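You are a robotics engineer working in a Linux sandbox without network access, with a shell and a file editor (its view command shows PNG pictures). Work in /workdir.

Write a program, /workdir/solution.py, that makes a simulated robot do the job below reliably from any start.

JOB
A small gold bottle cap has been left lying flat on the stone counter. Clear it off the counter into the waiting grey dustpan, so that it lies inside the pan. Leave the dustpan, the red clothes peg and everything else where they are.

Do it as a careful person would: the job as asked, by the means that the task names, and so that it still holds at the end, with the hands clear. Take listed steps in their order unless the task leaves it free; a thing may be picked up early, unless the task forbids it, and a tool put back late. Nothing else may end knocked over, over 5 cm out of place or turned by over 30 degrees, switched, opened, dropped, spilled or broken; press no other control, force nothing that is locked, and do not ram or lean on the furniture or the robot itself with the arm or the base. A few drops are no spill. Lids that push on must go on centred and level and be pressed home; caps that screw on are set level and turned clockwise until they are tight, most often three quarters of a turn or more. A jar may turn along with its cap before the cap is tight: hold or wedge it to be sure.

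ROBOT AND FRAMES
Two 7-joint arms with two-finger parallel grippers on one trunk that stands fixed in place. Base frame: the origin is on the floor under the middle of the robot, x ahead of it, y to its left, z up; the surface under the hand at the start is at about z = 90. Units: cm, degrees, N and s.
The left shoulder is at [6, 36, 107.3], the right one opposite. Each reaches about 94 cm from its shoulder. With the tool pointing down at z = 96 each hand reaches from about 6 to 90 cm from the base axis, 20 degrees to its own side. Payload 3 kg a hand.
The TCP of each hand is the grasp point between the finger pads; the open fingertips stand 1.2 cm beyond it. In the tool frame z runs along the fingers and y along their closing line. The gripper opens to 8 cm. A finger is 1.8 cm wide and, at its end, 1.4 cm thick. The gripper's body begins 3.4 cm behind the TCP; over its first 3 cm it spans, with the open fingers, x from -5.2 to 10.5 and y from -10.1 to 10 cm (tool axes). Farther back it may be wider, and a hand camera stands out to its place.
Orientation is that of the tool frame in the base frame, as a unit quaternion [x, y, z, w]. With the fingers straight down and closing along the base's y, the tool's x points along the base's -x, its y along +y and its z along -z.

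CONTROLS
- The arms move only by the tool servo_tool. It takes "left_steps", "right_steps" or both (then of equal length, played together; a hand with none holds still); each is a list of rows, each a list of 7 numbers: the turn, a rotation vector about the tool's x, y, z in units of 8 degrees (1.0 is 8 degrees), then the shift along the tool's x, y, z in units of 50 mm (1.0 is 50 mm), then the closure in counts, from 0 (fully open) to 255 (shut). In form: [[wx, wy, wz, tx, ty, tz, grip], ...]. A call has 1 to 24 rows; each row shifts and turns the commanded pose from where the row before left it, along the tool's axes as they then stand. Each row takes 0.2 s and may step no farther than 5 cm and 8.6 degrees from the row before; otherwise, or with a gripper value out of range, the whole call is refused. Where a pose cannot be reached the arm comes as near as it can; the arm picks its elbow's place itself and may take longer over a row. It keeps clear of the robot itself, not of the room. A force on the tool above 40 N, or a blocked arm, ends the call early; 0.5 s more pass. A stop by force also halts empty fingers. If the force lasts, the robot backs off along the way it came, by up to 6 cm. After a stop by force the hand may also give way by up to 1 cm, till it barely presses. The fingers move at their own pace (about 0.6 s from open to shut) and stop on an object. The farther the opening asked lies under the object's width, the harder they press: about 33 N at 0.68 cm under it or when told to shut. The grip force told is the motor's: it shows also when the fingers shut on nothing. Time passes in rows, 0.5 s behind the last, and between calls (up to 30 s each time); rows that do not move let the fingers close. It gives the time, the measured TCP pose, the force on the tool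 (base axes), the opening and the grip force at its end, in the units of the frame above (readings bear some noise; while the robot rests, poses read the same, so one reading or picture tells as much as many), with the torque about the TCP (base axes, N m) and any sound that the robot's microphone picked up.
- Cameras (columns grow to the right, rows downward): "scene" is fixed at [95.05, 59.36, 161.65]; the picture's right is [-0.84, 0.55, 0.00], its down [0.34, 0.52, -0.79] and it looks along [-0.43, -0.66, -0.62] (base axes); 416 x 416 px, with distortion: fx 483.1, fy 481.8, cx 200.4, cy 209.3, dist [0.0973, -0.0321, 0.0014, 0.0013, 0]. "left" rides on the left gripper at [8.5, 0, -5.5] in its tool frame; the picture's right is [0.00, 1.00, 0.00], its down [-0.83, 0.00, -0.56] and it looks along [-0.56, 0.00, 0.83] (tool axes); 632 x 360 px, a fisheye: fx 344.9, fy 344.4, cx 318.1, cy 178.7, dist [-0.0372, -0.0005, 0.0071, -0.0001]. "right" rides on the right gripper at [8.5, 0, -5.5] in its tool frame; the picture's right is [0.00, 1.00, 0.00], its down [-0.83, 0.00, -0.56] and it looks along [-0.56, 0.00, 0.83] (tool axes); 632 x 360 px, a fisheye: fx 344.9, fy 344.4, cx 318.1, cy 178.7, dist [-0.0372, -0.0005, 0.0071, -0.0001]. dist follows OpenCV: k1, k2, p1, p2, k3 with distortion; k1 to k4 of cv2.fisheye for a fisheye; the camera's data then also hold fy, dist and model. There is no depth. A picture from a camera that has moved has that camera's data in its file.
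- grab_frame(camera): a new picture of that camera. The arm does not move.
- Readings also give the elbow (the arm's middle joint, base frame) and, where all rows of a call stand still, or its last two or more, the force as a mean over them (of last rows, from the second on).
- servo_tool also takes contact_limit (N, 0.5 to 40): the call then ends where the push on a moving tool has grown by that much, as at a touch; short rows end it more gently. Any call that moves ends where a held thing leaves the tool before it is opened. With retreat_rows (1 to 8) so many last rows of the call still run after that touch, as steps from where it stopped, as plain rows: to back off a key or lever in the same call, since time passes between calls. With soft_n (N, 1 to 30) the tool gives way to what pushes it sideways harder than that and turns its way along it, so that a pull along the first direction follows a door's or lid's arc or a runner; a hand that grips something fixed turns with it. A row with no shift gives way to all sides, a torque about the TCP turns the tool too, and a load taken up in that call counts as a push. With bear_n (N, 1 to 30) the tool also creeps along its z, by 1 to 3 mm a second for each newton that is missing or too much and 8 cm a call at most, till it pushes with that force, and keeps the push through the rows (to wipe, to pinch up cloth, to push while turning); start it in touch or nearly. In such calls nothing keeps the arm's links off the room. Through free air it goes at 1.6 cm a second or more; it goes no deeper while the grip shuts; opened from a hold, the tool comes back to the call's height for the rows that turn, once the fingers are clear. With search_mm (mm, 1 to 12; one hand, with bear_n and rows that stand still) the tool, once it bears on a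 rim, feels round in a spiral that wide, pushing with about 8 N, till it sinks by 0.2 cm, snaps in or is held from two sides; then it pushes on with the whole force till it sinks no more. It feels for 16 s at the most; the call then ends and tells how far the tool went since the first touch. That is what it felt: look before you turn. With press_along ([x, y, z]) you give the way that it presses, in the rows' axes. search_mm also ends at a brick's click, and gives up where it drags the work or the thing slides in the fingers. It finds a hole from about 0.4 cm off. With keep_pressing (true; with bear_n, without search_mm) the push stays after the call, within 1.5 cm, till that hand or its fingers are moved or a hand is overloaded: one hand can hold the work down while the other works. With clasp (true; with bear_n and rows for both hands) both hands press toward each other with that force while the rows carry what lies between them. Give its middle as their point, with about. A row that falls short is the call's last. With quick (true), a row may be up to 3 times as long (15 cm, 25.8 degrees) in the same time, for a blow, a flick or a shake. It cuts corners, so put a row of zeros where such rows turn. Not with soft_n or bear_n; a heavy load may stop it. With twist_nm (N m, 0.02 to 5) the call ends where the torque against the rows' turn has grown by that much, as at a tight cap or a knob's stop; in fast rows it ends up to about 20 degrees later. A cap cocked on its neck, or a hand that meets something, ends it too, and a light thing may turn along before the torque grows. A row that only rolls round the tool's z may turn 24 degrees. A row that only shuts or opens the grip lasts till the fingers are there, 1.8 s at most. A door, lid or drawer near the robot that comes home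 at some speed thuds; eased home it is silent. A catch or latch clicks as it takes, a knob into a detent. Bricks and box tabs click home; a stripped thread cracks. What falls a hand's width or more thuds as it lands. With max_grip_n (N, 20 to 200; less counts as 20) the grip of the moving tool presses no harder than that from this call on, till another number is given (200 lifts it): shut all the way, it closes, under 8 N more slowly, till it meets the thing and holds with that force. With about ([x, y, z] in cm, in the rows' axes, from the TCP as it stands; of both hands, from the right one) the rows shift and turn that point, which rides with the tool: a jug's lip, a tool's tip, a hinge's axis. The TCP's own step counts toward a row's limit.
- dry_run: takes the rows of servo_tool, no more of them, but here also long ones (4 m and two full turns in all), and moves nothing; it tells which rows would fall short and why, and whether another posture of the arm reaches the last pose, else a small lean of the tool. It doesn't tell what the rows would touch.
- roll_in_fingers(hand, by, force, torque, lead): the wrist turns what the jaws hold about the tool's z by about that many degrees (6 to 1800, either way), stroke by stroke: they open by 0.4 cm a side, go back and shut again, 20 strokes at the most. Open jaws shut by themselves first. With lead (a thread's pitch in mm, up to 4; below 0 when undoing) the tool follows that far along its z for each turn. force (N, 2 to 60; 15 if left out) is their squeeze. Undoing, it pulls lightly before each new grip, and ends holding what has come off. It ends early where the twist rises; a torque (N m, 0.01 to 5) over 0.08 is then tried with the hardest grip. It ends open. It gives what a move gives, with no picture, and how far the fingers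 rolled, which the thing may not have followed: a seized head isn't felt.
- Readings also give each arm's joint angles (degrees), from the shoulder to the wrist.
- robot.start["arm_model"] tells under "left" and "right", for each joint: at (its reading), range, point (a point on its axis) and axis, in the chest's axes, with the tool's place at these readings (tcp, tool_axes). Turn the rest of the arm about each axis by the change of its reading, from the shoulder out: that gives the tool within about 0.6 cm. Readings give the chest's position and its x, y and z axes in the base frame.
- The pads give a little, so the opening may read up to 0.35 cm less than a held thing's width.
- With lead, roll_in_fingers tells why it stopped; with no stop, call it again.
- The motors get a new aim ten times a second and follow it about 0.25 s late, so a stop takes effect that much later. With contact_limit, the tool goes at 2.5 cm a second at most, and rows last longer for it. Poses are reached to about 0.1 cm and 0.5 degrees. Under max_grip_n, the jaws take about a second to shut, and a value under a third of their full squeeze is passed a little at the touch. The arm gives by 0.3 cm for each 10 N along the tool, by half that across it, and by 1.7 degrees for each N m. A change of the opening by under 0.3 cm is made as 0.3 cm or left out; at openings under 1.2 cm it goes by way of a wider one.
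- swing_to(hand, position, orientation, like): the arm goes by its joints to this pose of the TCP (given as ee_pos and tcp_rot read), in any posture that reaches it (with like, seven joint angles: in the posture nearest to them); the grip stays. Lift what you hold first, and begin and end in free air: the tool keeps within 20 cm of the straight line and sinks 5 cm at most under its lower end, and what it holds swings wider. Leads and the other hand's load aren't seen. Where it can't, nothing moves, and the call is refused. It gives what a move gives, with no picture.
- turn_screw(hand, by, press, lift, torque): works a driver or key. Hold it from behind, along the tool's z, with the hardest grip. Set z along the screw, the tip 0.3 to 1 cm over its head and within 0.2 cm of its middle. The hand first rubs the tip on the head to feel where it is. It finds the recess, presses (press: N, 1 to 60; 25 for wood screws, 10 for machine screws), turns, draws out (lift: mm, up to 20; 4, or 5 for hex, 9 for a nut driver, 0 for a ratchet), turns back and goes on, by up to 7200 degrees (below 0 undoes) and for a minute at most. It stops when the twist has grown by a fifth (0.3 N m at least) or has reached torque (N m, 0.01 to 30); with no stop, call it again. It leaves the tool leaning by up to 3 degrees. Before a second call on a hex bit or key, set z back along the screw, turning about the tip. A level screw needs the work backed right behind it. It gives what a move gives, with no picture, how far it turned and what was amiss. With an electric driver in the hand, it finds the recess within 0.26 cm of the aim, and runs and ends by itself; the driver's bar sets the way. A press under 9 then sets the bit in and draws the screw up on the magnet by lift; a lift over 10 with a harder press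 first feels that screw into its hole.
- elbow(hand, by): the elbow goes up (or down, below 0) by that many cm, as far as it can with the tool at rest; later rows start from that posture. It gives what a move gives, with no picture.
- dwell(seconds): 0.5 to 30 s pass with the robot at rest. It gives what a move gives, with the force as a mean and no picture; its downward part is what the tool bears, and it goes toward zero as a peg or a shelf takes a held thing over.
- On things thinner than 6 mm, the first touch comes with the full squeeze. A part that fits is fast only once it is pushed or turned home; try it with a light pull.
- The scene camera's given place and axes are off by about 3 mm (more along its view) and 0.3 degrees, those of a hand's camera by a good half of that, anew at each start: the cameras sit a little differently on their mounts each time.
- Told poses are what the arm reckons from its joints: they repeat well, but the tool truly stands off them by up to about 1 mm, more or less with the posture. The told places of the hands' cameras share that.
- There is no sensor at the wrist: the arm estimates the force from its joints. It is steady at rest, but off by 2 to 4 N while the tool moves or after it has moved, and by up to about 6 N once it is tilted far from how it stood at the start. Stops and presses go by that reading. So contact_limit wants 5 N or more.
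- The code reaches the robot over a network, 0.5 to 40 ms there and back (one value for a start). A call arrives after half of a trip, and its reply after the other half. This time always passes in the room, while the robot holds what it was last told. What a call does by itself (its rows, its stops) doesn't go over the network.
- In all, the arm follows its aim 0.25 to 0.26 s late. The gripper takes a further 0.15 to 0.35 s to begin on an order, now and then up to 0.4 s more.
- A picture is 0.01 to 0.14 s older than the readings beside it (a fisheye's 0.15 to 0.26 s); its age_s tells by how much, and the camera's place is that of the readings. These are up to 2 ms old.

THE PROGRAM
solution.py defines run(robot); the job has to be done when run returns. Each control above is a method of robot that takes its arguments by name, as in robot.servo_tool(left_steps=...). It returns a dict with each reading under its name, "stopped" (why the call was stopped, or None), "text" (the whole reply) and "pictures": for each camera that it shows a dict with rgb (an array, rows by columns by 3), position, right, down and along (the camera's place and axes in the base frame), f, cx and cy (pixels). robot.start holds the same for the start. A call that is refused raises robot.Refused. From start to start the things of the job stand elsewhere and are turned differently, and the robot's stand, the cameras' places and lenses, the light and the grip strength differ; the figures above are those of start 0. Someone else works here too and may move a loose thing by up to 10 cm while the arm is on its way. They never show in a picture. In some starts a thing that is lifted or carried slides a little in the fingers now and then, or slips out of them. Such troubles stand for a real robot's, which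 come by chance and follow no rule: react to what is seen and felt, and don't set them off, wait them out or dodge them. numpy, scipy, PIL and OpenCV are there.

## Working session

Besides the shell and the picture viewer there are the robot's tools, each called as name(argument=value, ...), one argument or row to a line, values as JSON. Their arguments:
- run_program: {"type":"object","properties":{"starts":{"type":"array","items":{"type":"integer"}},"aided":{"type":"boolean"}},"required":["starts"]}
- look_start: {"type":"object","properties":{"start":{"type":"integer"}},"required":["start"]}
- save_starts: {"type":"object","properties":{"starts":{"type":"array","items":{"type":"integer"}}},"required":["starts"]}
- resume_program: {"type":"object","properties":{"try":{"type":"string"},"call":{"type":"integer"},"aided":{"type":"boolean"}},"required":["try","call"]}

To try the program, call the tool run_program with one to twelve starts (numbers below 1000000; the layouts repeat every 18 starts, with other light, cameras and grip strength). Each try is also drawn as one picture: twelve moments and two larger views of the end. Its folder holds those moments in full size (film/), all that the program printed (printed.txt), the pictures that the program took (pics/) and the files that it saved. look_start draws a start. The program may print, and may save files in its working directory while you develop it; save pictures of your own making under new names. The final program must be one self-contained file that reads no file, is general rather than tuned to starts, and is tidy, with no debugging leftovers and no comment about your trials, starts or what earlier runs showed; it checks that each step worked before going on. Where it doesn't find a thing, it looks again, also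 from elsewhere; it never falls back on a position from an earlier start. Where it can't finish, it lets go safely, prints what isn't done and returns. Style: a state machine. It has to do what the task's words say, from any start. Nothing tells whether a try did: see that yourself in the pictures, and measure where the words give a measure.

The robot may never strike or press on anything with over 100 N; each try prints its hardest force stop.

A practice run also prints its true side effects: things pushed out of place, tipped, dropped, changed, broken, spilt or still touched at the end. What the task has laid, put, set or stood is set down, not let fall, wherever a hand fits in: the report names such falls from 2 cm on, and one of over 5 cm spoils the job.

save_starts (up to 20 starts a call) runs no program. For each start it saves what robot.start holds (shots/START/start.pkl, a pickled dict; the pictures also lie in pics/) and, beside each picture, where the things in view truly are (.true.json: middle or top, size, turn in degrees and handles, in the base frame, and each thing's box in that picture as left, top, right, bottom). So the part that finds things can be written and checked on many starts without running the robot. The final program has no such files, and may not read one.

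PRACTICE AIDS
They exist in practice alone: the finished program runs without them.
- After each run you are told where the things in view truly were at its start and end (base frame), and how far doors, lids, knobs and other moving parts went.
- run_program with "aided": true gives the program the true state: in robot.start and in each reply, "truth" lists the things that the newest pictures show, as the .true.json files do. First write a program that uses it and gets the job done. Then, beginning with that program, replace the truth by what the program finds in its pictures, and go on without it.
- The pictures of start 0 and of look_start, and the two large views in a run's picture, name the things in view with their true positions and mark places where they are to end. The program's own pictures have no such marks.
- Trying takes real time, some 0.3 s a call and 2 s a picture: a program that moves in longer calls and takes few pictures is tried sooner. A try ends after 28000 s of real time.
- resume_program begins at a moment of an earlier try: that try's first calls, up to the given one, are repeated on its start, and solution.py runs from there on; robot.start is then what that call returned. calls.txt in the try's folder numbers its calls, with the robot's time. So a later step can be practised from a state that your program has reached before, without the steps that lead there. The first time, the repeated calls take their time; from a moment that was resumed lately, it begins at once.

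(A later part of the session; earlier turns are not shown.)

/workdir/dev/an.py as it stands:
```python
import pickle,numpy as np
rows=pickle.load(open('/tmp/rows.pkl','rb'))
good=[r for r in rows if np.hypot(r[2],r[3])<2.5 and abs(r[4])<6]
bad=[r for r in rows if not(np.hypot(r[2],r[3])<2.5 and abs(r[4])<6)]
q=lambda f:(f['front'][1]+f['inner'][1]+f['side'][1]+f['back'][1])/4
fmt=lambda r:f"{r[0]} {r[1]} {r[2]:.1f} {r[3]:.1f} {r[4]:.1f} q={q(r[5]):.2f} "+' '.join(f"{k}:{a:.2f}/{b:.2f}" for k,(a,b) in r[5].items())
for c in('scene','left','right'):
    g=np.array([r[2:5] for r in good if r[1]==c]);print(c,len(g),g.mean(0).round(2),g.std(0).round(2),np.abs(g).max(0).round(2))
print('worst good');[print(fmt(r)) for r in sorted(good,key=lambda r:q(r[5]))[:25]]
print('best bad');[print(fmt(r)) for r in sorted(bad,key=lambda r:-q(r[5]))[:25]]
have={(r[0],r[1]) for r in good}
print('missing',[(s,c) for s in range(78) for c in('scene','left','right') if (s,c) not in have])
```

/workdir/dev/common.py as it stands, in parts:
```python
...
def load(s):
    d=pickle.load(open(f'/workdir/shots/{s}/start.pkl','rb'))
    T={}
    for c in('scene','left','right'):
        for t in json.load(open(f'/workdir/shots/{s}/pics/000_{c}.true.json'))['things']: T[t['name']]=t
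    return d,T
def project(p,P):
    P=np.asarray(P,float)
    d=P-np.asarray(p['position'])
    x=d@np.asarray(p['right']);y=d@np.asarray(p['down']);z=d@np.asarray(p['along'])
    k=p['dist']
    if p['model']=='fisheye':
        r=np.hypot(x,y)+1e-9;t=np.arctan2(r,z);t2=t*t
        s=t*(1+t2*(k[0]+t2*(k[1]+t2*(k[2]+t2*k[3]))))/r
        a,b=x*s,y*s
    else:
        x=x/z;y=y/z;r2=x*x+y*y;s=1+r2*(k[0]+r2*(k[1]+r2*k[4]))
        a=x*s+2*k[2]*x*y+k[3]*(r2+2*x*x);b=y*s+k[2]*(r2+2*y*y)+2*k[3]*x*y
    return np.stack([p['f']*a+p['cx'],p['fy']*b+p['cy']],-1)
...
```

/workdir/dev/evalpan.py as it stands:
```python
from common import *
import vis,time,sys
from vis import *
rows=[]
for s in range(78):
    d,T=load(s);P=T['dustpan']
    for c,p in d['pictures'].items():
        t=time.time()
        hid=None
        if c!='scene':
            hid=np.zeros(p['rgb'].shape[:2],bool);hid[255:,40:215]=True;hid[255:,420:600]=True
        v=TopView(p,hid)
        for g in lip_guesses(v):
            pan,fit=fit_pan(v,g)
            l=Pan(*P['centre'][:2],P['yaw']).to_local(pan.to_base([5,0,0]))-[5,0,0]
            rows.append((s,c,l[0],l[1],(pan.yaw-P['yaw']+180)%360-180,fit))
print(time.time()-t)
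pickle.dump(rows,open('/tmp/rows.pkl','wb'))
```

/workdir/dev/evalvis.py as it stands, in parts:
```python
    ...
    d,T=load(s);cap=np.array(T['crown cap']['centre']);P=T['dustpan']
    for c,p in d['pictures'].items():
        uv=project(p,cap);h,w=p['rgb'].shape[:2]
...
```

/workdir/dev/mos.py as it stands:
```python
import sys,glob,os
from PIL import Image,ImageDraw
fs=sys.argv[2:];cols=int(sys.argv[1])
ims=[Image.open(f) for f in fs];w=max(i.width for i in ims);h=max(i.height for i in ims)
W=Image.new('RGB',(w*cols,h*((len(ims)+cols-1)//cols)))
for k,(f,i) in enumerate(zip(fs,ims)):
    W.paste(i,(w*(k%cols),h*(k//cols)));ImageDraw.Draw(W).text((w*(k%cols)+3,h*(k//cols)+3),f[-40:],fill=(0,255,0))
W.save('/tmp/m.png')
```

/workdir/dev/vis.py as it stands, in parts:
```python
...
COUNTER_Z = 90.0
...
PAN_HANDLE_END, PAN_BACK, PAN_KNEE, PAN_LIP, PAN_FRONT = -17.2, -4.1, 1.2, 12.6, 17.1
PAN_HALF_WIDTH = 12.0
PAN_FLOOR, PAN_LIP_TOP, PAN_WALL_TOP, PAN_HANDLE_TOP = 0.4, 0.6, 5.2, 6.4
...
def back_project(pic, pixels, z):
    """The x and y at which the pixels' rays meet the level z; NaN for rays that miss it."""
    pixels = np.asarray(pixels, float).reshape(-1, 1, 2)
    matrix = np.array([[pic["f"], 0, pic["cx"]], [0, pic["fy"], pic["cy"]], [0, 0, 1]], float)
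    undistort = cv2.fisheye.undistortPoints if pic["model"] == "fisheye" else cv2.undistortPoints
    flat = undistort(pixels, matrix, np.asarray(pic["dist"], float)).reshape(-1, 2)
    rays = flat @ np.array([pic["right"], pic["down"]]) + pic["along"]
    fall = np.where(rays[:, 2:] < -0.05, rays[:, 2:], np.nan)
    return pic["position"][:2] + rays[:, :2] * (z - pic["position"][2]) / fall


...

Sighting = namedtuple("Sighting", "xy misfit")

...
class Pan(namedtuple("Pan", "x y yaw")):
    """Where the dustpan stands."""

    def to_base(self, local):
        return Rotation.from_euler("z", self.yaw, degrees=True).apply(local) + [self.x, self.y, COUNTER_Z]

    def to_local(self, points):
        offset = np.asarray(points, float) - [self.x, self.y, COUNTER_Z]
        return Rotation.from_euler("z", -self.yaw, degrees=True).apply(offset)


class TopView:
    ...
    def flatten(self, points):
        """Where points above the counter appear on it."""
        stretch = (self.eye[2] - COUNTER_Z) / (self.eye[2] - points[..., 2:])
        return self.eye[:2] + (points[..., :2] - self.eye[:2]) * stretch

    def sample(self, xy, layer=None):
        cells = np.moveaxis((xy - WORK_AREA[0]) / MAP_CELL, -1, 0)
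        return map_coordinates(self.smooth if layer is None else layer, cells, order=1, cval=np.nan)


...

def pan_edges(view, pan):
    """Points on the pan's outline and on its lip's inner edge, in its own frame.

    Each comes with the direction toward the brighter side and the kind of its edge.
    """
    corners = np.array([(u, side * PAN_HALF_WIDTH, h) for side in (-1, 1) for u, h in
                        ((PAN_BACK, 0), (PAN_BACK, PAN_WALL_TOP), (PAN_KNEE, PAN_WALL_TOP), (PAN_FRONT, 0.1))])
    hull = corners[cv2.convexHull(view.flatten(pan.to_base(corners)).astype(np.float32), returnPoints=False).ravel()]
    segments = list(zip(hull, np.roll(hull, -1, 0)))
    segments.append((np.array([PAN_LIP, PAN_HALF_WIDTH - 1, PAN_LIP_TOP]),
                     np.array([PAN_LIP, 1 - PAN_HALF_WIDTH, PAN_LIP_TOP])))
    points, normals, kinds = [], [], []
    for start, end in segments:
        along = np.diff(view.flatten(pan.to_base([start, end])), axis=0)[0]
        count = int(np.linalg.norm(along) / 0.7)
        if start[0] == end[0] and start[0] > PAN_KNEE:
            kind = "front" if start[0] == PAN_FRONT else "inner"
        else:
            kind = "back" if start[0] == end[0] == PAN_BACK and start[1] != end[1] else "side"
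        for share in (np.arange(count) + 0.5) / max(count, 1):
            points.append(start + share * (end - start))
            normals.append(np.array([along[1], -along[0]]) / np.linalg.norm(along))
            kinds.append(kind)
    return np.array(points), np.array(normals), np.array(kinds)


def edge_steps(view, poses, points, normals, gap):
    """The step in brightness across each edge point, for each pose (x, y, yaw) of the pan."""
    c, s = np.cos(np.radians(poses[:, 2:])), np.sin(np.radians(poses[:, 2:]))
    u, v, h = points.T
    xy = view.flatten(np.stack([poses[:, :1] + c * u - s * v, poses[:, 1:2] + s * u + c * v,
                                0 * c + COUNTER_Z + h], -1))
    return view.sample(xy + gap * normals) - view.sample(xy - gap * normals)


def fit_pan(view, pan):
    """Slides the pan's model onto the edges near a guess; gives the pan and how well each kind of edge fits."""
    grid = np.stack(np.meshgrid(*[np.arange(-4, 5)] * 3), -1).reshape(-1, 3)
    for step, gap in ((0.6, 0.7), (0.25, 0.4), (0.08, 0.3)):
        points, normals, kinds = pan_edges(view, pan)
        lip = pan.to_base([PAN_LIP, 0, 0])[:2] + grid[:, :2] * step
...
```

```bash
cd /workdir/dev; python3 - <<'E'
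s=open('vis.py').read()
s=s[:s.index('def pan_edges')]
s+='''def pan_edges(view, pan):
    """Points on the lip's edges and on the rims that stand against the stone, in the pan's frame.

    Each comes with the direction toward its brighter side and the name of its edge.
    """
    eye_u, eye_v, _ = pan.to_local(view.eye)
    w = PAN_HALF_WIDTH
    edges = [("front", (PAN_FRONT, -w, 0.1), (PAN_FRONT, w, 0.1)),
             ("inner", (PAN_LIP, w - 1.5, PAN_LIP_TOP), (PAN_LIP, 1.5 - w, PAN_LIP_TOP))]
    if eye_u > PAN_BACK - 5:
        edges.append(("rim", (PAN_BACK, w, PAN_WALL_TOP), (PAN_BACK, -w, PAN_WALL_TOP)))
    for side in (1, -1):
        from_outside = side * eye_v > w
        lip_end = (PAN_LIP + 0.5, side * w, side_wall_top(PAN_LIP + 0.5) if from_outside else PAN_LIP_TOP)
        lines = [("end", (PAN_FRONT, side * w, 0.2), lip_end)]
        if side * eye_v < w + 5:
            knee = (PAN_KNEE, side * w, PAN_WALL_TOP)
            lines += [("rim", (PAN_LIP, side * w, side_wall_top(PAN_LIP)), knee),
                      ("rim", knee, (PAN_BACK, side * w, PAN_WALL_TOP))]
        edges += [(name, *ends[::side]) for name, *ends in lines]
    points, normals, names = [], [], []
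    for name, start, end in edges:
        along = np.diff(view.flatten(pan.to_base([start, end])), axis=0)[0]
        count = max(2, int(np.linalg.norm(np.subtract(end, start)) / (0.3 if name == "end" else 0.7)))
        points += list(np.linspace(start, end, 2 * count + 1)[1::2])
        normals += [np.array([along[1], -along[0]]) / np.linalg.norm(along)] * count
        names += [name] * count
    return np.array(points), np.array(normals), np.array(names)


def side_wall_top(u):
    return np.interp(u, [PAN_KNEE, PAN_FRONT], [PAN_WALL_TOP, 0.2])


def edge_steps(view, poses, points, normals, gap):
    """The step in brightness across each edge point, for each pose (x, y, yaw) of the pan."""
    c, s = np.cos(np.radians(poses[:, 2:])), np.sin(np.radians(poses[:, 2:]))
    u, v, h = points.T
    xy = view.flatten(np.stack([poses[:, :1] + c * u - s * v, poses[:, 1:2] + s * u + c * v,
                                0 * c + COUNTER_Z + h], -1))
    return view.sample(xy + gap * normals) - view.sample(xy - gap * normals)


def fit_pan(view, pan):
    """Slides the pan's model onto the edges near a guess; gives the pan and how well each kind of edge fits."""
    grid = np.stack(np.meshgrid(*[np.arange(-4, 5)] * 3), -1).reshape(-1, 3)
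    for step, gap in ((0.6, 0.7), (0.25, 0.4), (0.08, 0.3)):
        points, normals, kinds = pan_edges(view, pan)
        lip = pan.to_base([PAN_LIP, 0, 0])[:2] + grid[:, :2] * step
        yaw = pan.yaw + grid[:, 2] * step * 2.5
        poses = np.column_stack([lip[:, 0] - PAN_LIP * np.cos(np.radians(yaw)),
                                 lip[:, 1] - PAN_LIP * np.sin(np.radians(yaw)), yaw])
        scores = np.nansum(np.tanh(edge_steps(view, poses, points, normals, gap) / 0.5), axis=1)
        pan = Pan(*poses[np.argmax(scores - 1e-3 * np.abs(grid).sum(1))])
    points, normals, kinds = pan_edges(view, pan)
    steps = edge_steps(view, np.array([pan]), points, normals, 0.4)[0]
    fit = {}
    for kind in ("front", "inner", "end", "rim"):
        mine = steps[kinds == kind]
        fit[kind] = (np.isfinite(mine).mean(), np.nansum(np.clip(mine / 0.12, -1, 1)) / len(mine))
    def rough(us):
        u, v = np.meshgrid(us, np.arange(-8, 8.1, 0.5), indexing="ij")
        xy = view.flatten(pan.to_base(np.stack([u.ravel(), v.ravel(), 0 * u.ravel()], -1)))
        sh = view.sample(xy).reshape(u.shape)
        d = np.abs(sh[4:] + sh[:-4] - 2 * sh[2:-2])
        return (np.nanmedian(d) if np.isfinite(d).mean() > .2 else np.nan), np.nanmedian(sh)
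    a, b, c = rough(np.arange(3.5, 11.6, 0.5)), rough(np.arange(18.2, 26.3, 0.5)), rough(np.arange(13.5, 16.1, 0.5))
    fit["rough"] = (a[0] * 10, b[0] * 10)
    fit["shade"] = (a[1] - c[1], b[1] - c[1])
    return pan, fit
'''
open('vis.py','w').write(s)
s=open('an.py').read()
s=s.replace("f['side'][1]+f['back'][1]","f['end'][1]+f['rim'][1]")
s+='''
g=np.array([[*r[5]['rough'],*r[5]['shade'],r[5]['rough'][0]/r[5]['rough'][1]] for r in good]);print(np.nanpercentile(g,[0,2,50,98,100],axis=0).round(2))
'''
open('an.py','w').write(s)
E
python3 evalpan.py 2>/dev/null; python3 an.py
```

```text
0.39166998863220215
scene 77 [-0.07  0.01 -0.26] [0.5  0.5  1.07] [1.19 1.4  5.7 ]
left 63 [0.01 0.05 0.11] [0.42 0.5  0.95] [1.15 2.23 4.7 ]
right 70 [-0.02  0.19 -0.33] [0.33 0.56 1.24] [1.15 2.37 5.7 ]
worst good
58 right -0.4 1.8 4.7 q=0.48 front:1.00/0.65 inner:1.00/0.81 end:1.00/0.23 rim:1.00/0.23 rough:0.15/0.56 shade:0.69/0.87
29 left 0.1 -0.2 1.7 q=0.50 front:0.50/0.50 inner:0.50/0.50 end:0.50/0.50 rim:0.50/0.50 rough:0.15/0.86 shade:0.71/1.02
47 left -0.5 -0.2 1.7 q=0.50 front:0.50/0.50 inner:0.50/0.50 end:0.50/0.50 rim:0.50/0.50 rough:0.14/0.90 shade:0.68/0.96
61 left 0.4 2.2 4.7 q=0.54 front:1.00/0.87 inner:1.00/0.74 end:1.00/0.31 rim:0.56/0.26 rough:0.11/0.80 shade:0.86/1.07
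50 left -0.3 -0.4 0.2 q=0.55 front:0.85/0.85 inner:0.87/0.87 end:0.50/0.50 rim:0.00/0.00 rough:0.10/0.61 shade:0.74/0.78
6 right 0.2 2.4 -4.7 q=0.58 front:1.00/0.69 inner:1.00/0.59 end:1.00/0.55 rim:1.00/0.49 rough:0.17/0.64 shade:0.74/1.06
54 scene -0.3 -1.4 -5.7 q=0.60 front:1.00/0.75 inner:1.00/0.65 end:1.00/0.31 rim:1.00/0.69 rough:0.09/0.74 shade:0.73/0.91
30 left -0.5 0.2 -0.1 q=0.60 front:1.00/1.00 inner:0.80/0.80 end:0.62/0.62 rim:0.00/0.00 rough:0.15/0.58 shade:0.65/0.78
11 left 0.4 -0.2 1.1 q=0.61 front:0.65/0.65 inner:0.70/0.70 end:0.50/0.50 rim:0.62/0.58 rough:0.11/0.97 shade:0.67/0.96
0 scene -0.2 0.4 -0.9 q=0.65 front:0.47/0.47 inner:0.67/0.67 end:0.50/0.50 rim:1.00/0.94 rough:0.14/nan shade:0.63/0.76
45 left -0.1 -0.4 1.3 q=0.65 front:1.00/1.00 inner:1.00/1.00 end:1.00/1.00 rim:1.00/-0.40 rough:0.09/nan shade:0.66/0.81
74 right -0.2 1.6 0.1 q=0.65 front:0.82/0.77 inner:0.80/0.77 end:0.50/0.38 rim:0.79/0.69 rough:0.14/0.65 shade:0.71/0.87
36 right -0.8 -0.6 -5.7 q=0.66 front:1.00/0.65 inner:1.00/0.79 end:1.00/0.85 rim:0.38/0.34 rough:0.16/0.55 shade:0.64/0.85
30 right -1.1 -0.3 -0.2 q=0.66 front:0.74/0.74 inner:0.90/0.90 end:0.50/0.50 rim:0.71/0.50 rough:0.10/0.65 shade:0.70/0.83
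2 right 0.0 1.4 -0.4 q=0.67 front:0.74/0.70 inner:0.73/0.73 end:0.50/0.40 rim:1.00/0.86 rough:0.12/0.67 shade:0.69/0.80
12 left -0.8 0.1 -0.6 q=0.68 front:1.00/1.00 inner:0.90/0.90 end:0.73/0.73 rim:0.08/0.08 rough:0.13/0.57 shade:0.71/0.93
20 left 0.2 0.8 -1.0 q=0.69 front:1.00/1.00 inner:0.67/0.67 end:1.00/1.00 rim:0.10/0.08 rough:nan/0.97 shade:0.81/0.92
56 left -0.1 -0.1 -1.0 q=0.70 front:1.00/1.00 inner:0.60/0.60 end:0.96/0.96 rim:0.24/0.24 rough:0.12/0.93 shade:0.90/0.92
76 left -0.1 -0.4 1.0 q=0.74 front:1.00/1.00 inner:1.00/1.00 end:1.00/1.00 rim:0.33/-0.05 rough:0.12/0.69 shade:0.91/0.96
31 scene -1.0 -0.3 -5.7 q=0.75 front:1.00/0.86 inner:1.00/0.73 end:1.00/0.39 rim:1.00/1.00 rough:0.11/0.63 shade:0.64/0.99
3 scene 0.7 0.5 -0.8 q=0.76 front:0.97/0.97 inner:1.00/1.00 end:0.88/0.88 rim:1.00/0.18 rough:0.13/1.31 shade:0.83/0.91
26 left -0.0 -0.3 0.7 q=0.77 front:1.00/1.00 inner:1.00/1.00 end:1.00/1.00 rim:0.45/0.06 rough:0.10/0.72 shade:0.85/1.01
75 left -0.6 -0.1 0.1 q=0.77 front:1.00/1.00 inner:1.00/1.00 end:1.00/1.00 rim:0.69/0.07 rough:0.11/0.57 shade:0.79/0.56
62 left 0.4 -0.5 0.8 q=0.77 front:1.00/1.00 inner:1.00/1.00 end:1.00/1.00 rim:0.48/0.07 rough:0.11/0.70 shade:0.83/0.97
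23 scene -0.8 -0.7 0.9 q=0.77 front:1.00/1.00 inner:1.00/1.00 end:1.00/1.00 rim:1.00/0.07 rough:0.11/0.65 shade:0.75/0.91
best bad
9 scene 19.6 0.6 -179.4 q=0.82 front:1.00/1.00 inner:1.00/1.00 end:1.00/1.00 rim:0.96/0.30 rough:0.75/0.10 shade:1.00/0.73
52 scene 20.5 0.6 -179.6 q=0.81 front:1.00/1.00 inner:1.00/1.00 end:1.00/1.00 rim:0.96/0.24 rough:0.72/0.12 shade:1.01/0.71
12 scene 19.8 0.8 179.7 q=0.81 front:1.00/1.00 inner:1.00/1.00 end:1.00/0.98 rim:1.00/0.25 rough:0.77/0.13 shade:0.98/0.76
10 right 19.9 -0.4 179.6 q=0.80 front:1.00/1.00 inner:1.00/1.00 end:1.00/1.00 rim:1.00/0.22 rough:0.75/0.11 shade:1.05/0.73
61 left 20.3 -0.0 179.5 q=0.80 front:1.00/1.00 inner:1.00/1.00 end:1.00/1.00 rim:1.00/0.22 rough:0.80/0.10 shade:1.10/0.91
46 right 20.2 -0.2 179.8 q=0.80 front:1.00/1.00 inner:1.00/1.00 end:1.00/1.00 rim:1.00/0.21 rough:0.74/0.12 shade:1.07/0.71
23 left 19.7 0.2 -179.4 q=0.80 front:1.00/1.00 inner:1.00/1.00 end:1.00/1.00 rim:0.71/0.20 rough:0.79/0.13 shade:0.88/0.81
47 scene 19.4 0.1 -179.8 q=0.79 front:1.00/1.00 inner:1.00/1.00 end:1.00/1.00 rim:1.00/0.18 rough:0.74/0.14 shade:1.02/0.67
65 left 19.7 0.0 -180.0 q=0.79 front:1.00/1.00 inner:1.00/1.00 end:1.00/0.94 rim:0.62/0.23 rough:0.77/0.09 shade:0.91/0.67
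41 scene 19.1 0.2 -179.8 q=0.79 front:1.00/1.00 inner:1.00/1.00 end:1.00/0.98 rim:1.00/0.18 rough:0.70/0.13 shade:0.95/0.75
37 scene 19.6 0.1 179.3 q=0.79 front:1.00/1.00 inner:1.00/1.00 end:1.00/0.99 rim:1.00/0.17 rough:0.59/0.10 shade:1.04/0.70
64 right 20.1 0.2 -179.6 q=0.79 front:1.00/1.00 inner:1.00/1.00 end:1.00/1.00 rim:0.94/0.14 rough:0.69/0.11 shade:1.08/0.77
63 scene 18.9 -0.0 -179.6 q=0.79 front:1.00/1.00 inner:1.00/1.00 end:1.00/1.00 rim:0.46/0.14 rough:0.73/0.10 shade:1.00/0.71
9 right 19.7 0.6 -179.3 q=0.79 front:1.00/1.00 inner:1.00/1.00 end:1.00/0.95 rim:0.61/0.19 rough:0.64/0.11 shade:0.88/0.52
7 left 20.0 -0.1 179.7 q=0.78 front:1.00/1.00 inner:1.00/1.00 end:1.00/1.00 rim:1.00/0.14 rough:0.79/0.20 shade:1.13/0.91
35 scene 19.8 0.7 -179.9 q=0.78 front:1.00/0.98 inner:1.00/1.00 end:1.00/0.96 rim:1.00/0.20 rough:0.60/0.14 shade:1.17/0.72
58 scene 20.6 0.0 -179.7 q=0.78 front:1.00/1.00 inner:1.00/1.00 end:1.00/0.94 rim:1.00/0.19 rough:0.62/0.13 shade:0.90/0.69
71 left 19.8 -0.0 179.8 q=0.78 front:1.00/1.00 inner:1.00/1.00 end:1.00/1.00 rim:1.00/0.12 rough:0.77/0.10 shade:1.05/0.75
14 scene 18.8 -0.3 179.9 q=0.78 front:1.00/1.00 inner:1.00/1.00 end:1.00/1.00 rim:0.98/0.12 rough:0.72/0.17 shade:1.02/0.66
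28 left 20.0 0.2 179.3 q=0.78 front:1.00/1.00 inner:1.00/1.00 end:1.00/1.00 rim:1.00/0.12 rough:0.71/0.16 shade:1.05/0.67
59 scene 19.5 -0.2 -180.0 q=0.78 front:1.00/1.00 inner:1.00/1.00 end:1.00/1.00 rim:1.00/0.11 rough:0.75/0.11 shade:1.01/0.78
64 left 19.8 -0.2 179.3 q=0.78 front:1.00/1.00 inner:1.00/1.00 end:1.00/1.00 rim:1.00/0.11 rough:0.66/0.10 shade:1.07/0.73
58 right 19.5 -0.3 179.9 q=0.78 front:1.00/1.00 inner:1.00/1.00 end:1.00/1.00 rim:0.29/0.11 rough:0.62/0.14 shade:0.87/0.69
27 scene 19.1 -0.1 -179.9 q=0.78 front:1.00/1.00 inner:1.00/1.00 end:1.00/1.00 rim:0.69/0.10 rough:0.77/0.14 shade:1.02/0.70
74 scene 19.7 0.4 179.4 q=0.78 front:1.00/1.00 inner:1.00/1.00 end:1.00/1.00 rim:1.00/0.10 rough:0.72/0.15 shade:0.93/0.80
missing [(0, 'right'), (1, 'left'), (2, 'left'), (3, 'right'), (4, 'right'), (14, 'left'), (16, 'left'), (18, 'right'), (19, 'left'), (20, 'right'), (21, 'right'), (22, 'right'), (28, 'scene'), (32, 'left'), (36, 'scene'), (37, 'left'), (37, 'right'), (38, 'right'), (39, 'scene'), (49, 'left'), (52, 'left'), (55, 'left'), (56, 'right'), (63, 'left'), (67, 'left'), (68, 'left'), (70, 'left'), (72, 'right'), (73, 'left'), (74, 'left'), (75, 'scene')]
[[0.08 0.3  0.49 0.56 0.09]
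 [0.09 0.38 0.52 0.74 0.1 ]
 [0.12 0.68 0.73 0.98 0.18]
 [0.18 1.01 0.88 1.16 0.33]
 [0.22 1.31 0.91 1.21 0.52]]
```

```bash
cd /workdir; python3 dev/mos.py 4 shots/{28,36,39,75,72,25,74,64}/pics/000_scene.png
```

```text
(no output)
```

View /tmp/m.png

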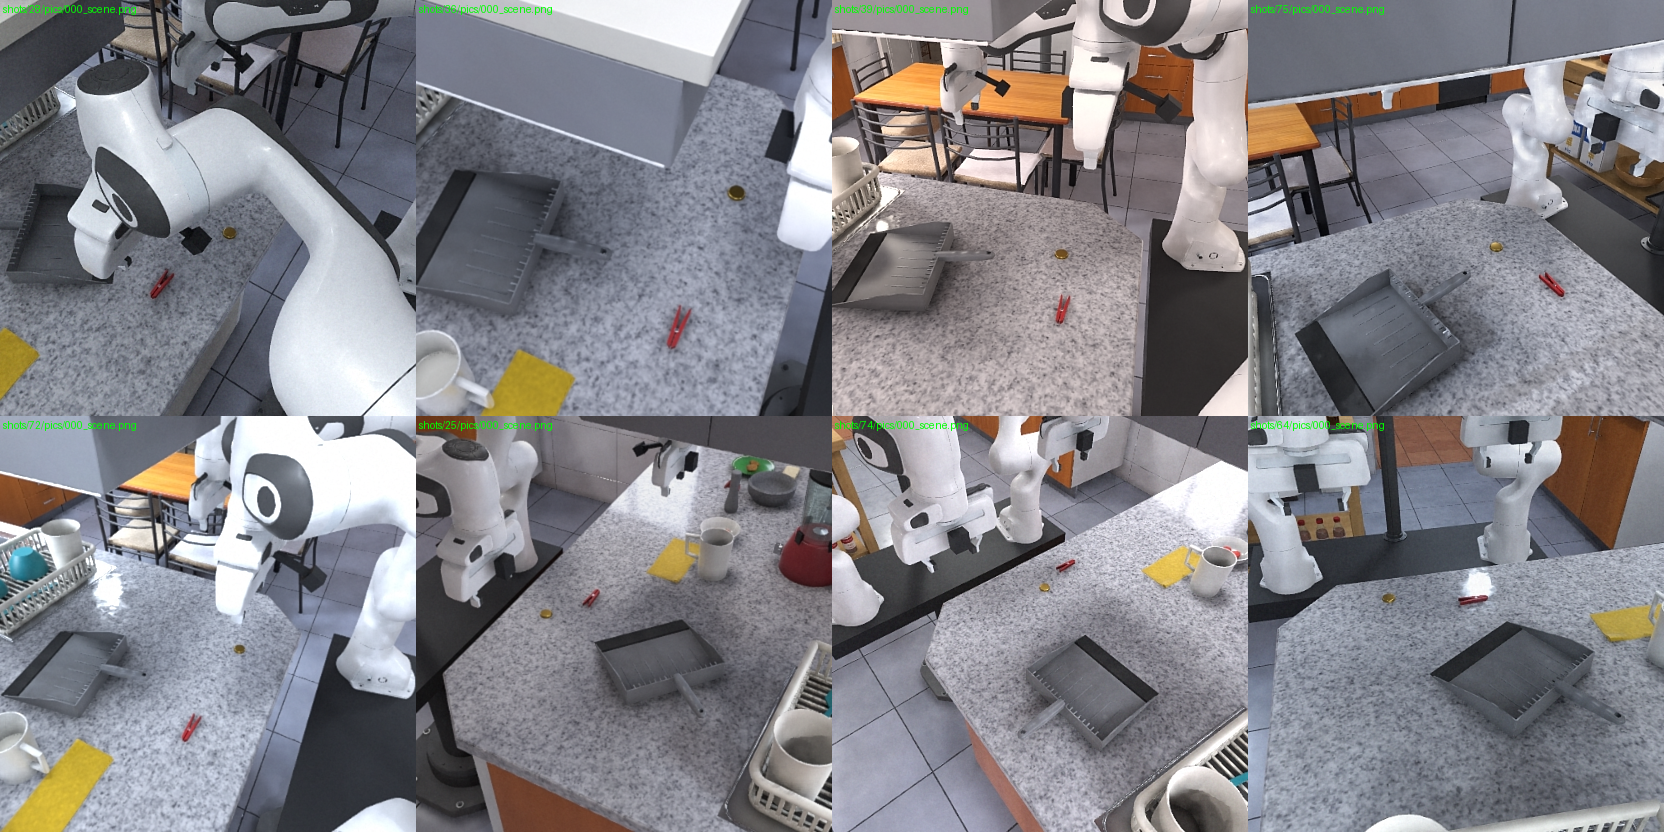

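```bash
cd /workdir; cat > solution.py <<'E'
"""Picks a gold bottle cap off the counter and sets it down inside a dustpan.

Lengths are in cm, angles in degrees, forces in N; places are in the base frame unless said otherwise.
"""
from collections import namedtuple
from itertools import product

import cv2
import numpy as np
from scipy.ndimage import map_coordinates, maximum_filter
from scipy.spatial.transform import Rotation

COUNTER_Z = 90.0
WORK_AREA = np.array([[12.0, -62.0], [116.0, 62.0]])
MAP_CELL = 0.25

CAP_RADIUS, CAP_HEIGHT = 1.6, 0.6
PEG_HEIGHT = 1.1

# The pan's frame: u runs from the handle to the lip, v across it, heights count from the counter.
PAN_HANDLE_END, PAN_BACK, PAN_KNEE, PAN_LIP, PAN_FRONT = -17.2, -4.1, 1.2, 12.6, 17.1
PAN_HALF_WIDTH = 12.0
PAN_FLOOR, PAN_LIP_TOP, PAN_WALL_TOP, PAN_HANDLE_TOP = 0.4, 0.6, 5.2, 6.4
PAN_MIDDLE = (PAN_BACK + PAN_LIP) / 2

# The arm and the gripper. A box is (lowest x, highest x, half span in y, farthest z) in the tool frame.
SIDES = {"left": 1, "right": -1}
SHOULDER = np.array([6.0, 36.0, 107.3])
WRIST_BACK, WRIST_ASIDE = 20.7, 8.8
WRIST_RANGE = (22.0, 70.3)
TWIST_RANGE = (-100, 190)
FULL_OPENING, OPENING, GRIP_FORCE = 8.0, 4.8, 25
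FINGER_TIP, FINGER_HALF_WIDTH = 1.2, 0.9
TOOL_BOXES = ((-5.2, 10.5, 10.1, -3.4),
              (-1.2, 1.2, OPENING / 2 + 3.5, -0.5),
              (-FINGER_HALF_WIDTH, FINGER_HALF_WIDTH, OPENING / 2 + 1.4, FINGER_TIP))
TOUCH_FORCE, TOUCH_GAP = 6, 0.1

# Heights of the TCP. At TRAVEL_Z the wrist passes under the wall cupboard; at CARRY_Z the cap clears the pan.
TRAVEL_Z = COUNTER_Z + 23
AIM_Z = COUNTER_Z + 14
CARRY_Z = COUNTER_Z + PAN_HANDLE_TOP + 3.2
APPROACH = 3.0

# Places (x, y, yaw) for the left hand; the right hand's are their mirror images.
PARKING = (30, 45, 0)
LOOKOUTS = ((34, 10, 0), (54, 14, 0), (36, 8, -90), (68, 14, -20), (60, 8, -150), (44, 30, -60))

MAX_STEPS = 70
MAX_GRASPS = 8


# ---------------------------------------------------------------- cameras

def project(pic, points):
    """The pixels of points; NaN where the camera does not look."""
    offset = np.asarray(points, float) - pic["position"]
    x, y, z = (offset @ np.asarray(pic[axis]) for axis in ("right", "down", "along"))
    k = pic["dist"]
    radius = np.hypot(x, y) + 1e-9
    angle = np.arctan2(radius, z)
    if pic["model"] == "fisheye":
        a2 = angle ** 2
        scale = angle * (1 + a2 * (k[0] + a2 * (k[1] + a2 * (k[2] + a2 * k[3])))) / radius
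        a, b, in_front = x * scale, y * scale, angle < 1.3
    else:
        x, y = x / np.maximum(z, 1e-3), y / np.maximum(z, 1e-3)
        r2 = x * x + y * y
        scale = 1 + r2 * (k[0] + r2 * (k[1] + r2 * k[4]))
        a = x * scale + 2 * k[2] * x * y + k[3] * (r2 + 2 * x * x)
        b = y * scale + k[2] * (r2 + 2 * y * y) + 2 * k[3] * x * y
        in_front = angle < 0.85
    pixels = np.stack([pic["f"] * a + pic["cx"], pic["fy"] * b + pic["cy"]], -1)
    return np.where(in_front[..., None], pixels, np.nan)


def back_project(pic, pixels, z):
    """The x and y at which the pixels' rays meet the level z; NaN for rays that miss it."""
    pixels = np.asarray(pixels, float).reshape(-1, 1, 2)
    matrix = np.array([[pic["f"], 0, pic["cx"]], [0, pic["fy"], pic["cy"]], [0, 0, 1]], float)
    undistort = cv2.fisheye.undistortPoints if pic["model"] == "fisheye" else cv2.undistortPoints
    flat = undistort(pixels, matrix, np.asarray(pic["dist"], float)).reshape(-1, 2)
    rays = flat @ np.array([pic["right"], pic["down"]]) + pic["along"]
    fall = np.where(rays[:, 2:] < -0.05, rays[:, 2:], np.nan)
    return pic["position"][:2] + rays[:, :2] * (z - pic["position"][2]) / fall


def colour_masks(pic):
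    """The picture's golden pixels and its coloured pixels, with the stone taken as grey."""
    rgb = cv2.GaussianBlur(pic["rgb"].astype(np.float32), (0, 0), 0.7) + 4
    pixels = rgb.reshape(-1, 3)
    rgb /= np.median(pixels / pixels.mean(1, keepdims=True), axis=0)
    r, g, b = np.moveaxis(rgb, -1, 0)
    golden = ((np.minimum(r, g) - b) / np.maximum(r, g) > 0.17) & (g > 0.62 * r)
    return golden, np.ptp(rgb, axis=2) / rgb.max(2) > 0.25


def outline_mask(pic, points):
    """The pixels that the convex hull of the points covers."""
    pixels = project(pic, points)
    mask = np.zeros(pic["rgb"].shape[:2], np.uint8)
    cv2.fillConvexPoly(mask, cv2.convexHull(pixels[np.isfinite(pixels[:, 0])].astype(np.int32)), 1)
    return mask > 0


# ---------------------------------------------------------------- seeing the cap

Sighting = namedtuple("Sighting", "xy misfit")


def find_caps(pic):
    """Golden discs of the cap's size that lie on something grey, the likeliest first."""
    golden, coloured = colour_masks(pic)
    size = np.array(golden.shape[::-1])
    level = COUNTER_Z + CAP_HEIGHT / 2
    turn = np.linspace(0, 2 * np.pi, 32, endpoint=False)
    circle = np.stack([np.cos(turn), np.sin(turn), 0 * turn], -1)
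    found = []
    for contour in cv2.findContours(golden.astype(np.uint8), cv2.RETR_EXTERNAL, cv2.CHAIN_APPROX_NONE)[0]:
        hull = cv2.convexHull(contour).reshape(-1, 2)
        if cv2.contourArea(hull) < 10 or hull.min() < 1 or (hull >= size - 1).any():
            continue
        outline = back_project(pic, hull, level).astype(np.float32)
        if not ((outline > WORK_AREA[0]) & (outline < WORK_AREA[1])).all():
            continue
        m = cv2.moments(outline)
        xy = np.array([m["m10"], m["m01"]]) / m["m00"]
        spread = np.array([[m["mu20"], m["mu11"]], [m["mu11"], m["mu02"]]]) / m["m00"]
        short, long = 2 * np.sqrt(np.abs(np.linalg.eigvalsh(spread)))
        if not (0.6 < short / CAP_RADIUS < 1.35 and 0.7 < long / CAP_RADIUS < 1.7 and long < 1.9 * short):
            continue
        ring = project(pic, [*xy, level] + circle * (long + 1.0))
        ring = ring[((ring >= 0) & (ring < size)).all(1)].astype(int)
        clutter = coloured[ring[:, 1], ring[:, 0]].mean() if len(ring) else 1.0
        if clutter < 0.4:
            found.append(Sighting(xy, abs(short / CAP_RADIUS - 1) + (1 - short / long) + clutter))
    return sorted(found, key=lambda sighting: sighting.misfit)


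def neighbours(pic, cap):
    """Points on top of coloured things, such as the peg, that lie round the cap."""
    pixels = np.argwhere(colour_masks(pic)[1][::2, ::2])[:, ::-1] * 2
    if not len(pixels):
        return np.empty((0, 3))
    xy = back_project(pic, pixels, COUNTER_Z + PEG_HEIGHT / 2)
    distance = np.linalg.norm(xy - cap, axis=1)
    xy = np.unique(np.round(xy[(distance > CAP_RADIUS + 0.7) & (distance < 12)] * 3) / 3, axis=0)
    return np.column_stack([xy, np.full(len(xy), COUNTER_Z + PEG_HEIGHT)])


# ---------------------------------------------------------------- seeing the pan

def side_wall_top(u):
    return np.interp(u, [PAN_KNEE, PAN_FRONT], [PAN_WALL_TOP, 0.2])


class Pan(namedtuple("Pan", "x y yaw")):
    """Where the dustpan stands."""

    def to_base(self, local):
        return Rotation.from_euler("z", self.yaw, degrees=True).apply(local) + [self.x, self.y, COUNTER_Z]

    def to_local(self, points):
        offset = np.asarray(points, float) - [self.x, self.y, COUNTER_Z]
        return Rotation.from_euler("z", -self.yaw, degrees=True).apply(offset)

    def middle(self):
        return self.to_base([PAN_MIDDLE, 0, PAN_FLOOR])

    def holds(self, xy):
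        """Whether a cap at xy lies wholly on the pan's floor."""
        u, v, _ = self.to_local([*xy, COUNTER_Z])
        return PAN_BACK < u < PAN_LIP - CAP_RADIUS and abs(v) < PAN_HALF_WIDTH

    def surface_z(self, xy):
        """The height of what lies under xy: the pan's floor, its lip or the counter."""
        u, v, _ = self.to_local([*xy, COUNTER_Z])
        heights = [PAN_FLOOR, PAN_FLOOR, PAN_LIP_TOP, 0.1]
        height = np.interp(u, [PAN_BACK, PAN_LIP - CAP_RADIUS, PAN_LIP, PAN_FRONT], heights, left=0, right=0)
        return COUNTER_Z + height * (abs(v) < PAN_HALF_WIDTH)

    def crest(self):
        """Points along the tops of the walls and of the handle."""
        w = PAN_HALF_WIDTH
        points = [(u, v, side_wall_top(u)) for u in np.linspace(PAN_BACK, PAN_FRONT, 22) for v in (-w, w)]
        points += [(u, v, PAN_WALL_TOP) for u in (PAN_BACK, PAN_BACK + 1.4) for v in np.linspace(-w, w, 25)]
        points += [(u, v, PAN_HANDLE_TOP) for u in np.linspace(PAN_HANDLE_END, PAN_BACK, 14) for v in (-1.3, 1.3)]
        return self.to_base(points)


class TopView:
    """A picture's log brightness, laid out on the counter as seen from above; NaN where nothing is seen."""

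    def __init__(self, pic):
        self.eye = np.asarray(pic["position"], float)
        x, y = np.meshgrid(*(np.arange(low, high, MAP_CELL) for low, high in WORK_AREA.T), indexing="ij")
        pixels = np.nan_to_num(project(pic, np.stack([x, y, 0 * x + COUNTER_Z], -1)), nan=-9).astype(np.float32)
        grey = np.log(cv2.GaussianBlur(pic["rgb"].mean(2).astype(np.float32), (0, 0), 0.7) + 8)
        if "hidden" in pic:
            grey[pic["hidden"]] = np.nan
        shade = cv2.remap(grey, pixels[..., 0], pixels[..., 1], cv2.INTER_LINEAR, borderValue=np.nan)
        self.shade = cv2.GaussianBlur(shade, (5, 5), 0.8)

    def flatten(self, points):
        """Where points above the counter appear on it."""
        stretch = (self.eye[2] - COUNTER_Z) / (self.eye[2] - points[..., 2:])
        return self.eye[:2] + (points[..., :2] - self.eye[:2]) * stretch

    def sample(self, xy):
        cells = np.moveaxis((xy - WORK_AREA[0]) / MAP_CELL, -1, 0)
        return map_coordinates(self.shade, cells, order=1, cval=np.nan)


def lip_guesses(view):
    """Pans whose lip would be a dark bar of the lip's size that shows in the view, both ways round."""
    shade = view.shade[::2, ::2]
    side = int(np.hypot(*shade.shape))
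    middle = (np.array(shade.shape) - 1) / 2
    peaks = []
    for yaw in range(0, 180, 4):
        c, s = np.cos(np.radians(yaw)), np.sin(np.radians(yaw))
        axes = np.array([[c, -s], [s, c]])
        origin = middle - axes @ [side / 2, side / 2]
        warp = np.column_stack([axes[::-1, ::-1], origin[::-1]])
        turned = cv2.warpAffine(shade, warp, (side, side), flags=cv2.WARP_INVERSE_MAP | cv2.INTER_NEAREST,
                                borderValue=np.nan)
        ahead = np.roll(turned, -6, 0) - np.roll(turned, -3, 0)
        behind = np.roll(turned, 6, 0) - np.roll(turned, 3, 0)
        bar = np.nan_to_num(np.clip(np.minimum(ahead, behind) / 0.4, -0.5, 1))
        beyond = cv2.blur(bar, (7, 3))
        score = cv2.blur(bar, (45, 3)) - 0.2 * (np.roll(beyond, 29, 1) + np.roll(beyond, -29, 1))
        for at in np.argwhere((score > 0.3) & (score == maximum_filter(score, 15))):
            peaks.append((score[tuple(at)], WORK_AREA[0] + 2 * MAP_CELL * (origin + axes @ at), yaw))
    kept = []
    for _, xy, yaw in sorted(peaks, key=lambda peak: -peak[0]):
        if len(kept) < 12 and all(np.linalg.norm(xy - other) > 4 for other, _ in kept):
            kept.append((xy, yaw))
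    reach = (PAN_LIP + PAN_FRONT) / 2
    return [Pan(xy[0] - reach * np.cos(np.radians(a)), xy[1] - reach * np.sin(np.radians(a)), a)
            for xy, yaw in kept for a in (yaw, yaw - 180)]


def floor_is_smooth(view, pan):
    """Whether the pan's floor shows plain plastic rather than speckled stone."""
    u, v = np.meshgrid(np.arange(2, 11.6, 0.5), np.arange(-8, 8.1, 0.5), indexing="ij")
    points = pan.to_base(np.column_stack([u.ravel(), v.ravel(), np.full(u.size, PAN_FLOOR)]))
    shade = view.sample(view.flatten(points)).reshape(u.shape)
    grain = np.abs(shade[4:] + shade[:-4] - 2 * shade[2:-2])
    grain = grain[np.isfinite(grain)]
    return grain.size > 100 and np.median(grain) < 0.03


Edges = namedtuple("Edges", "points normals lengths names")


def pan_edges(view, pan):
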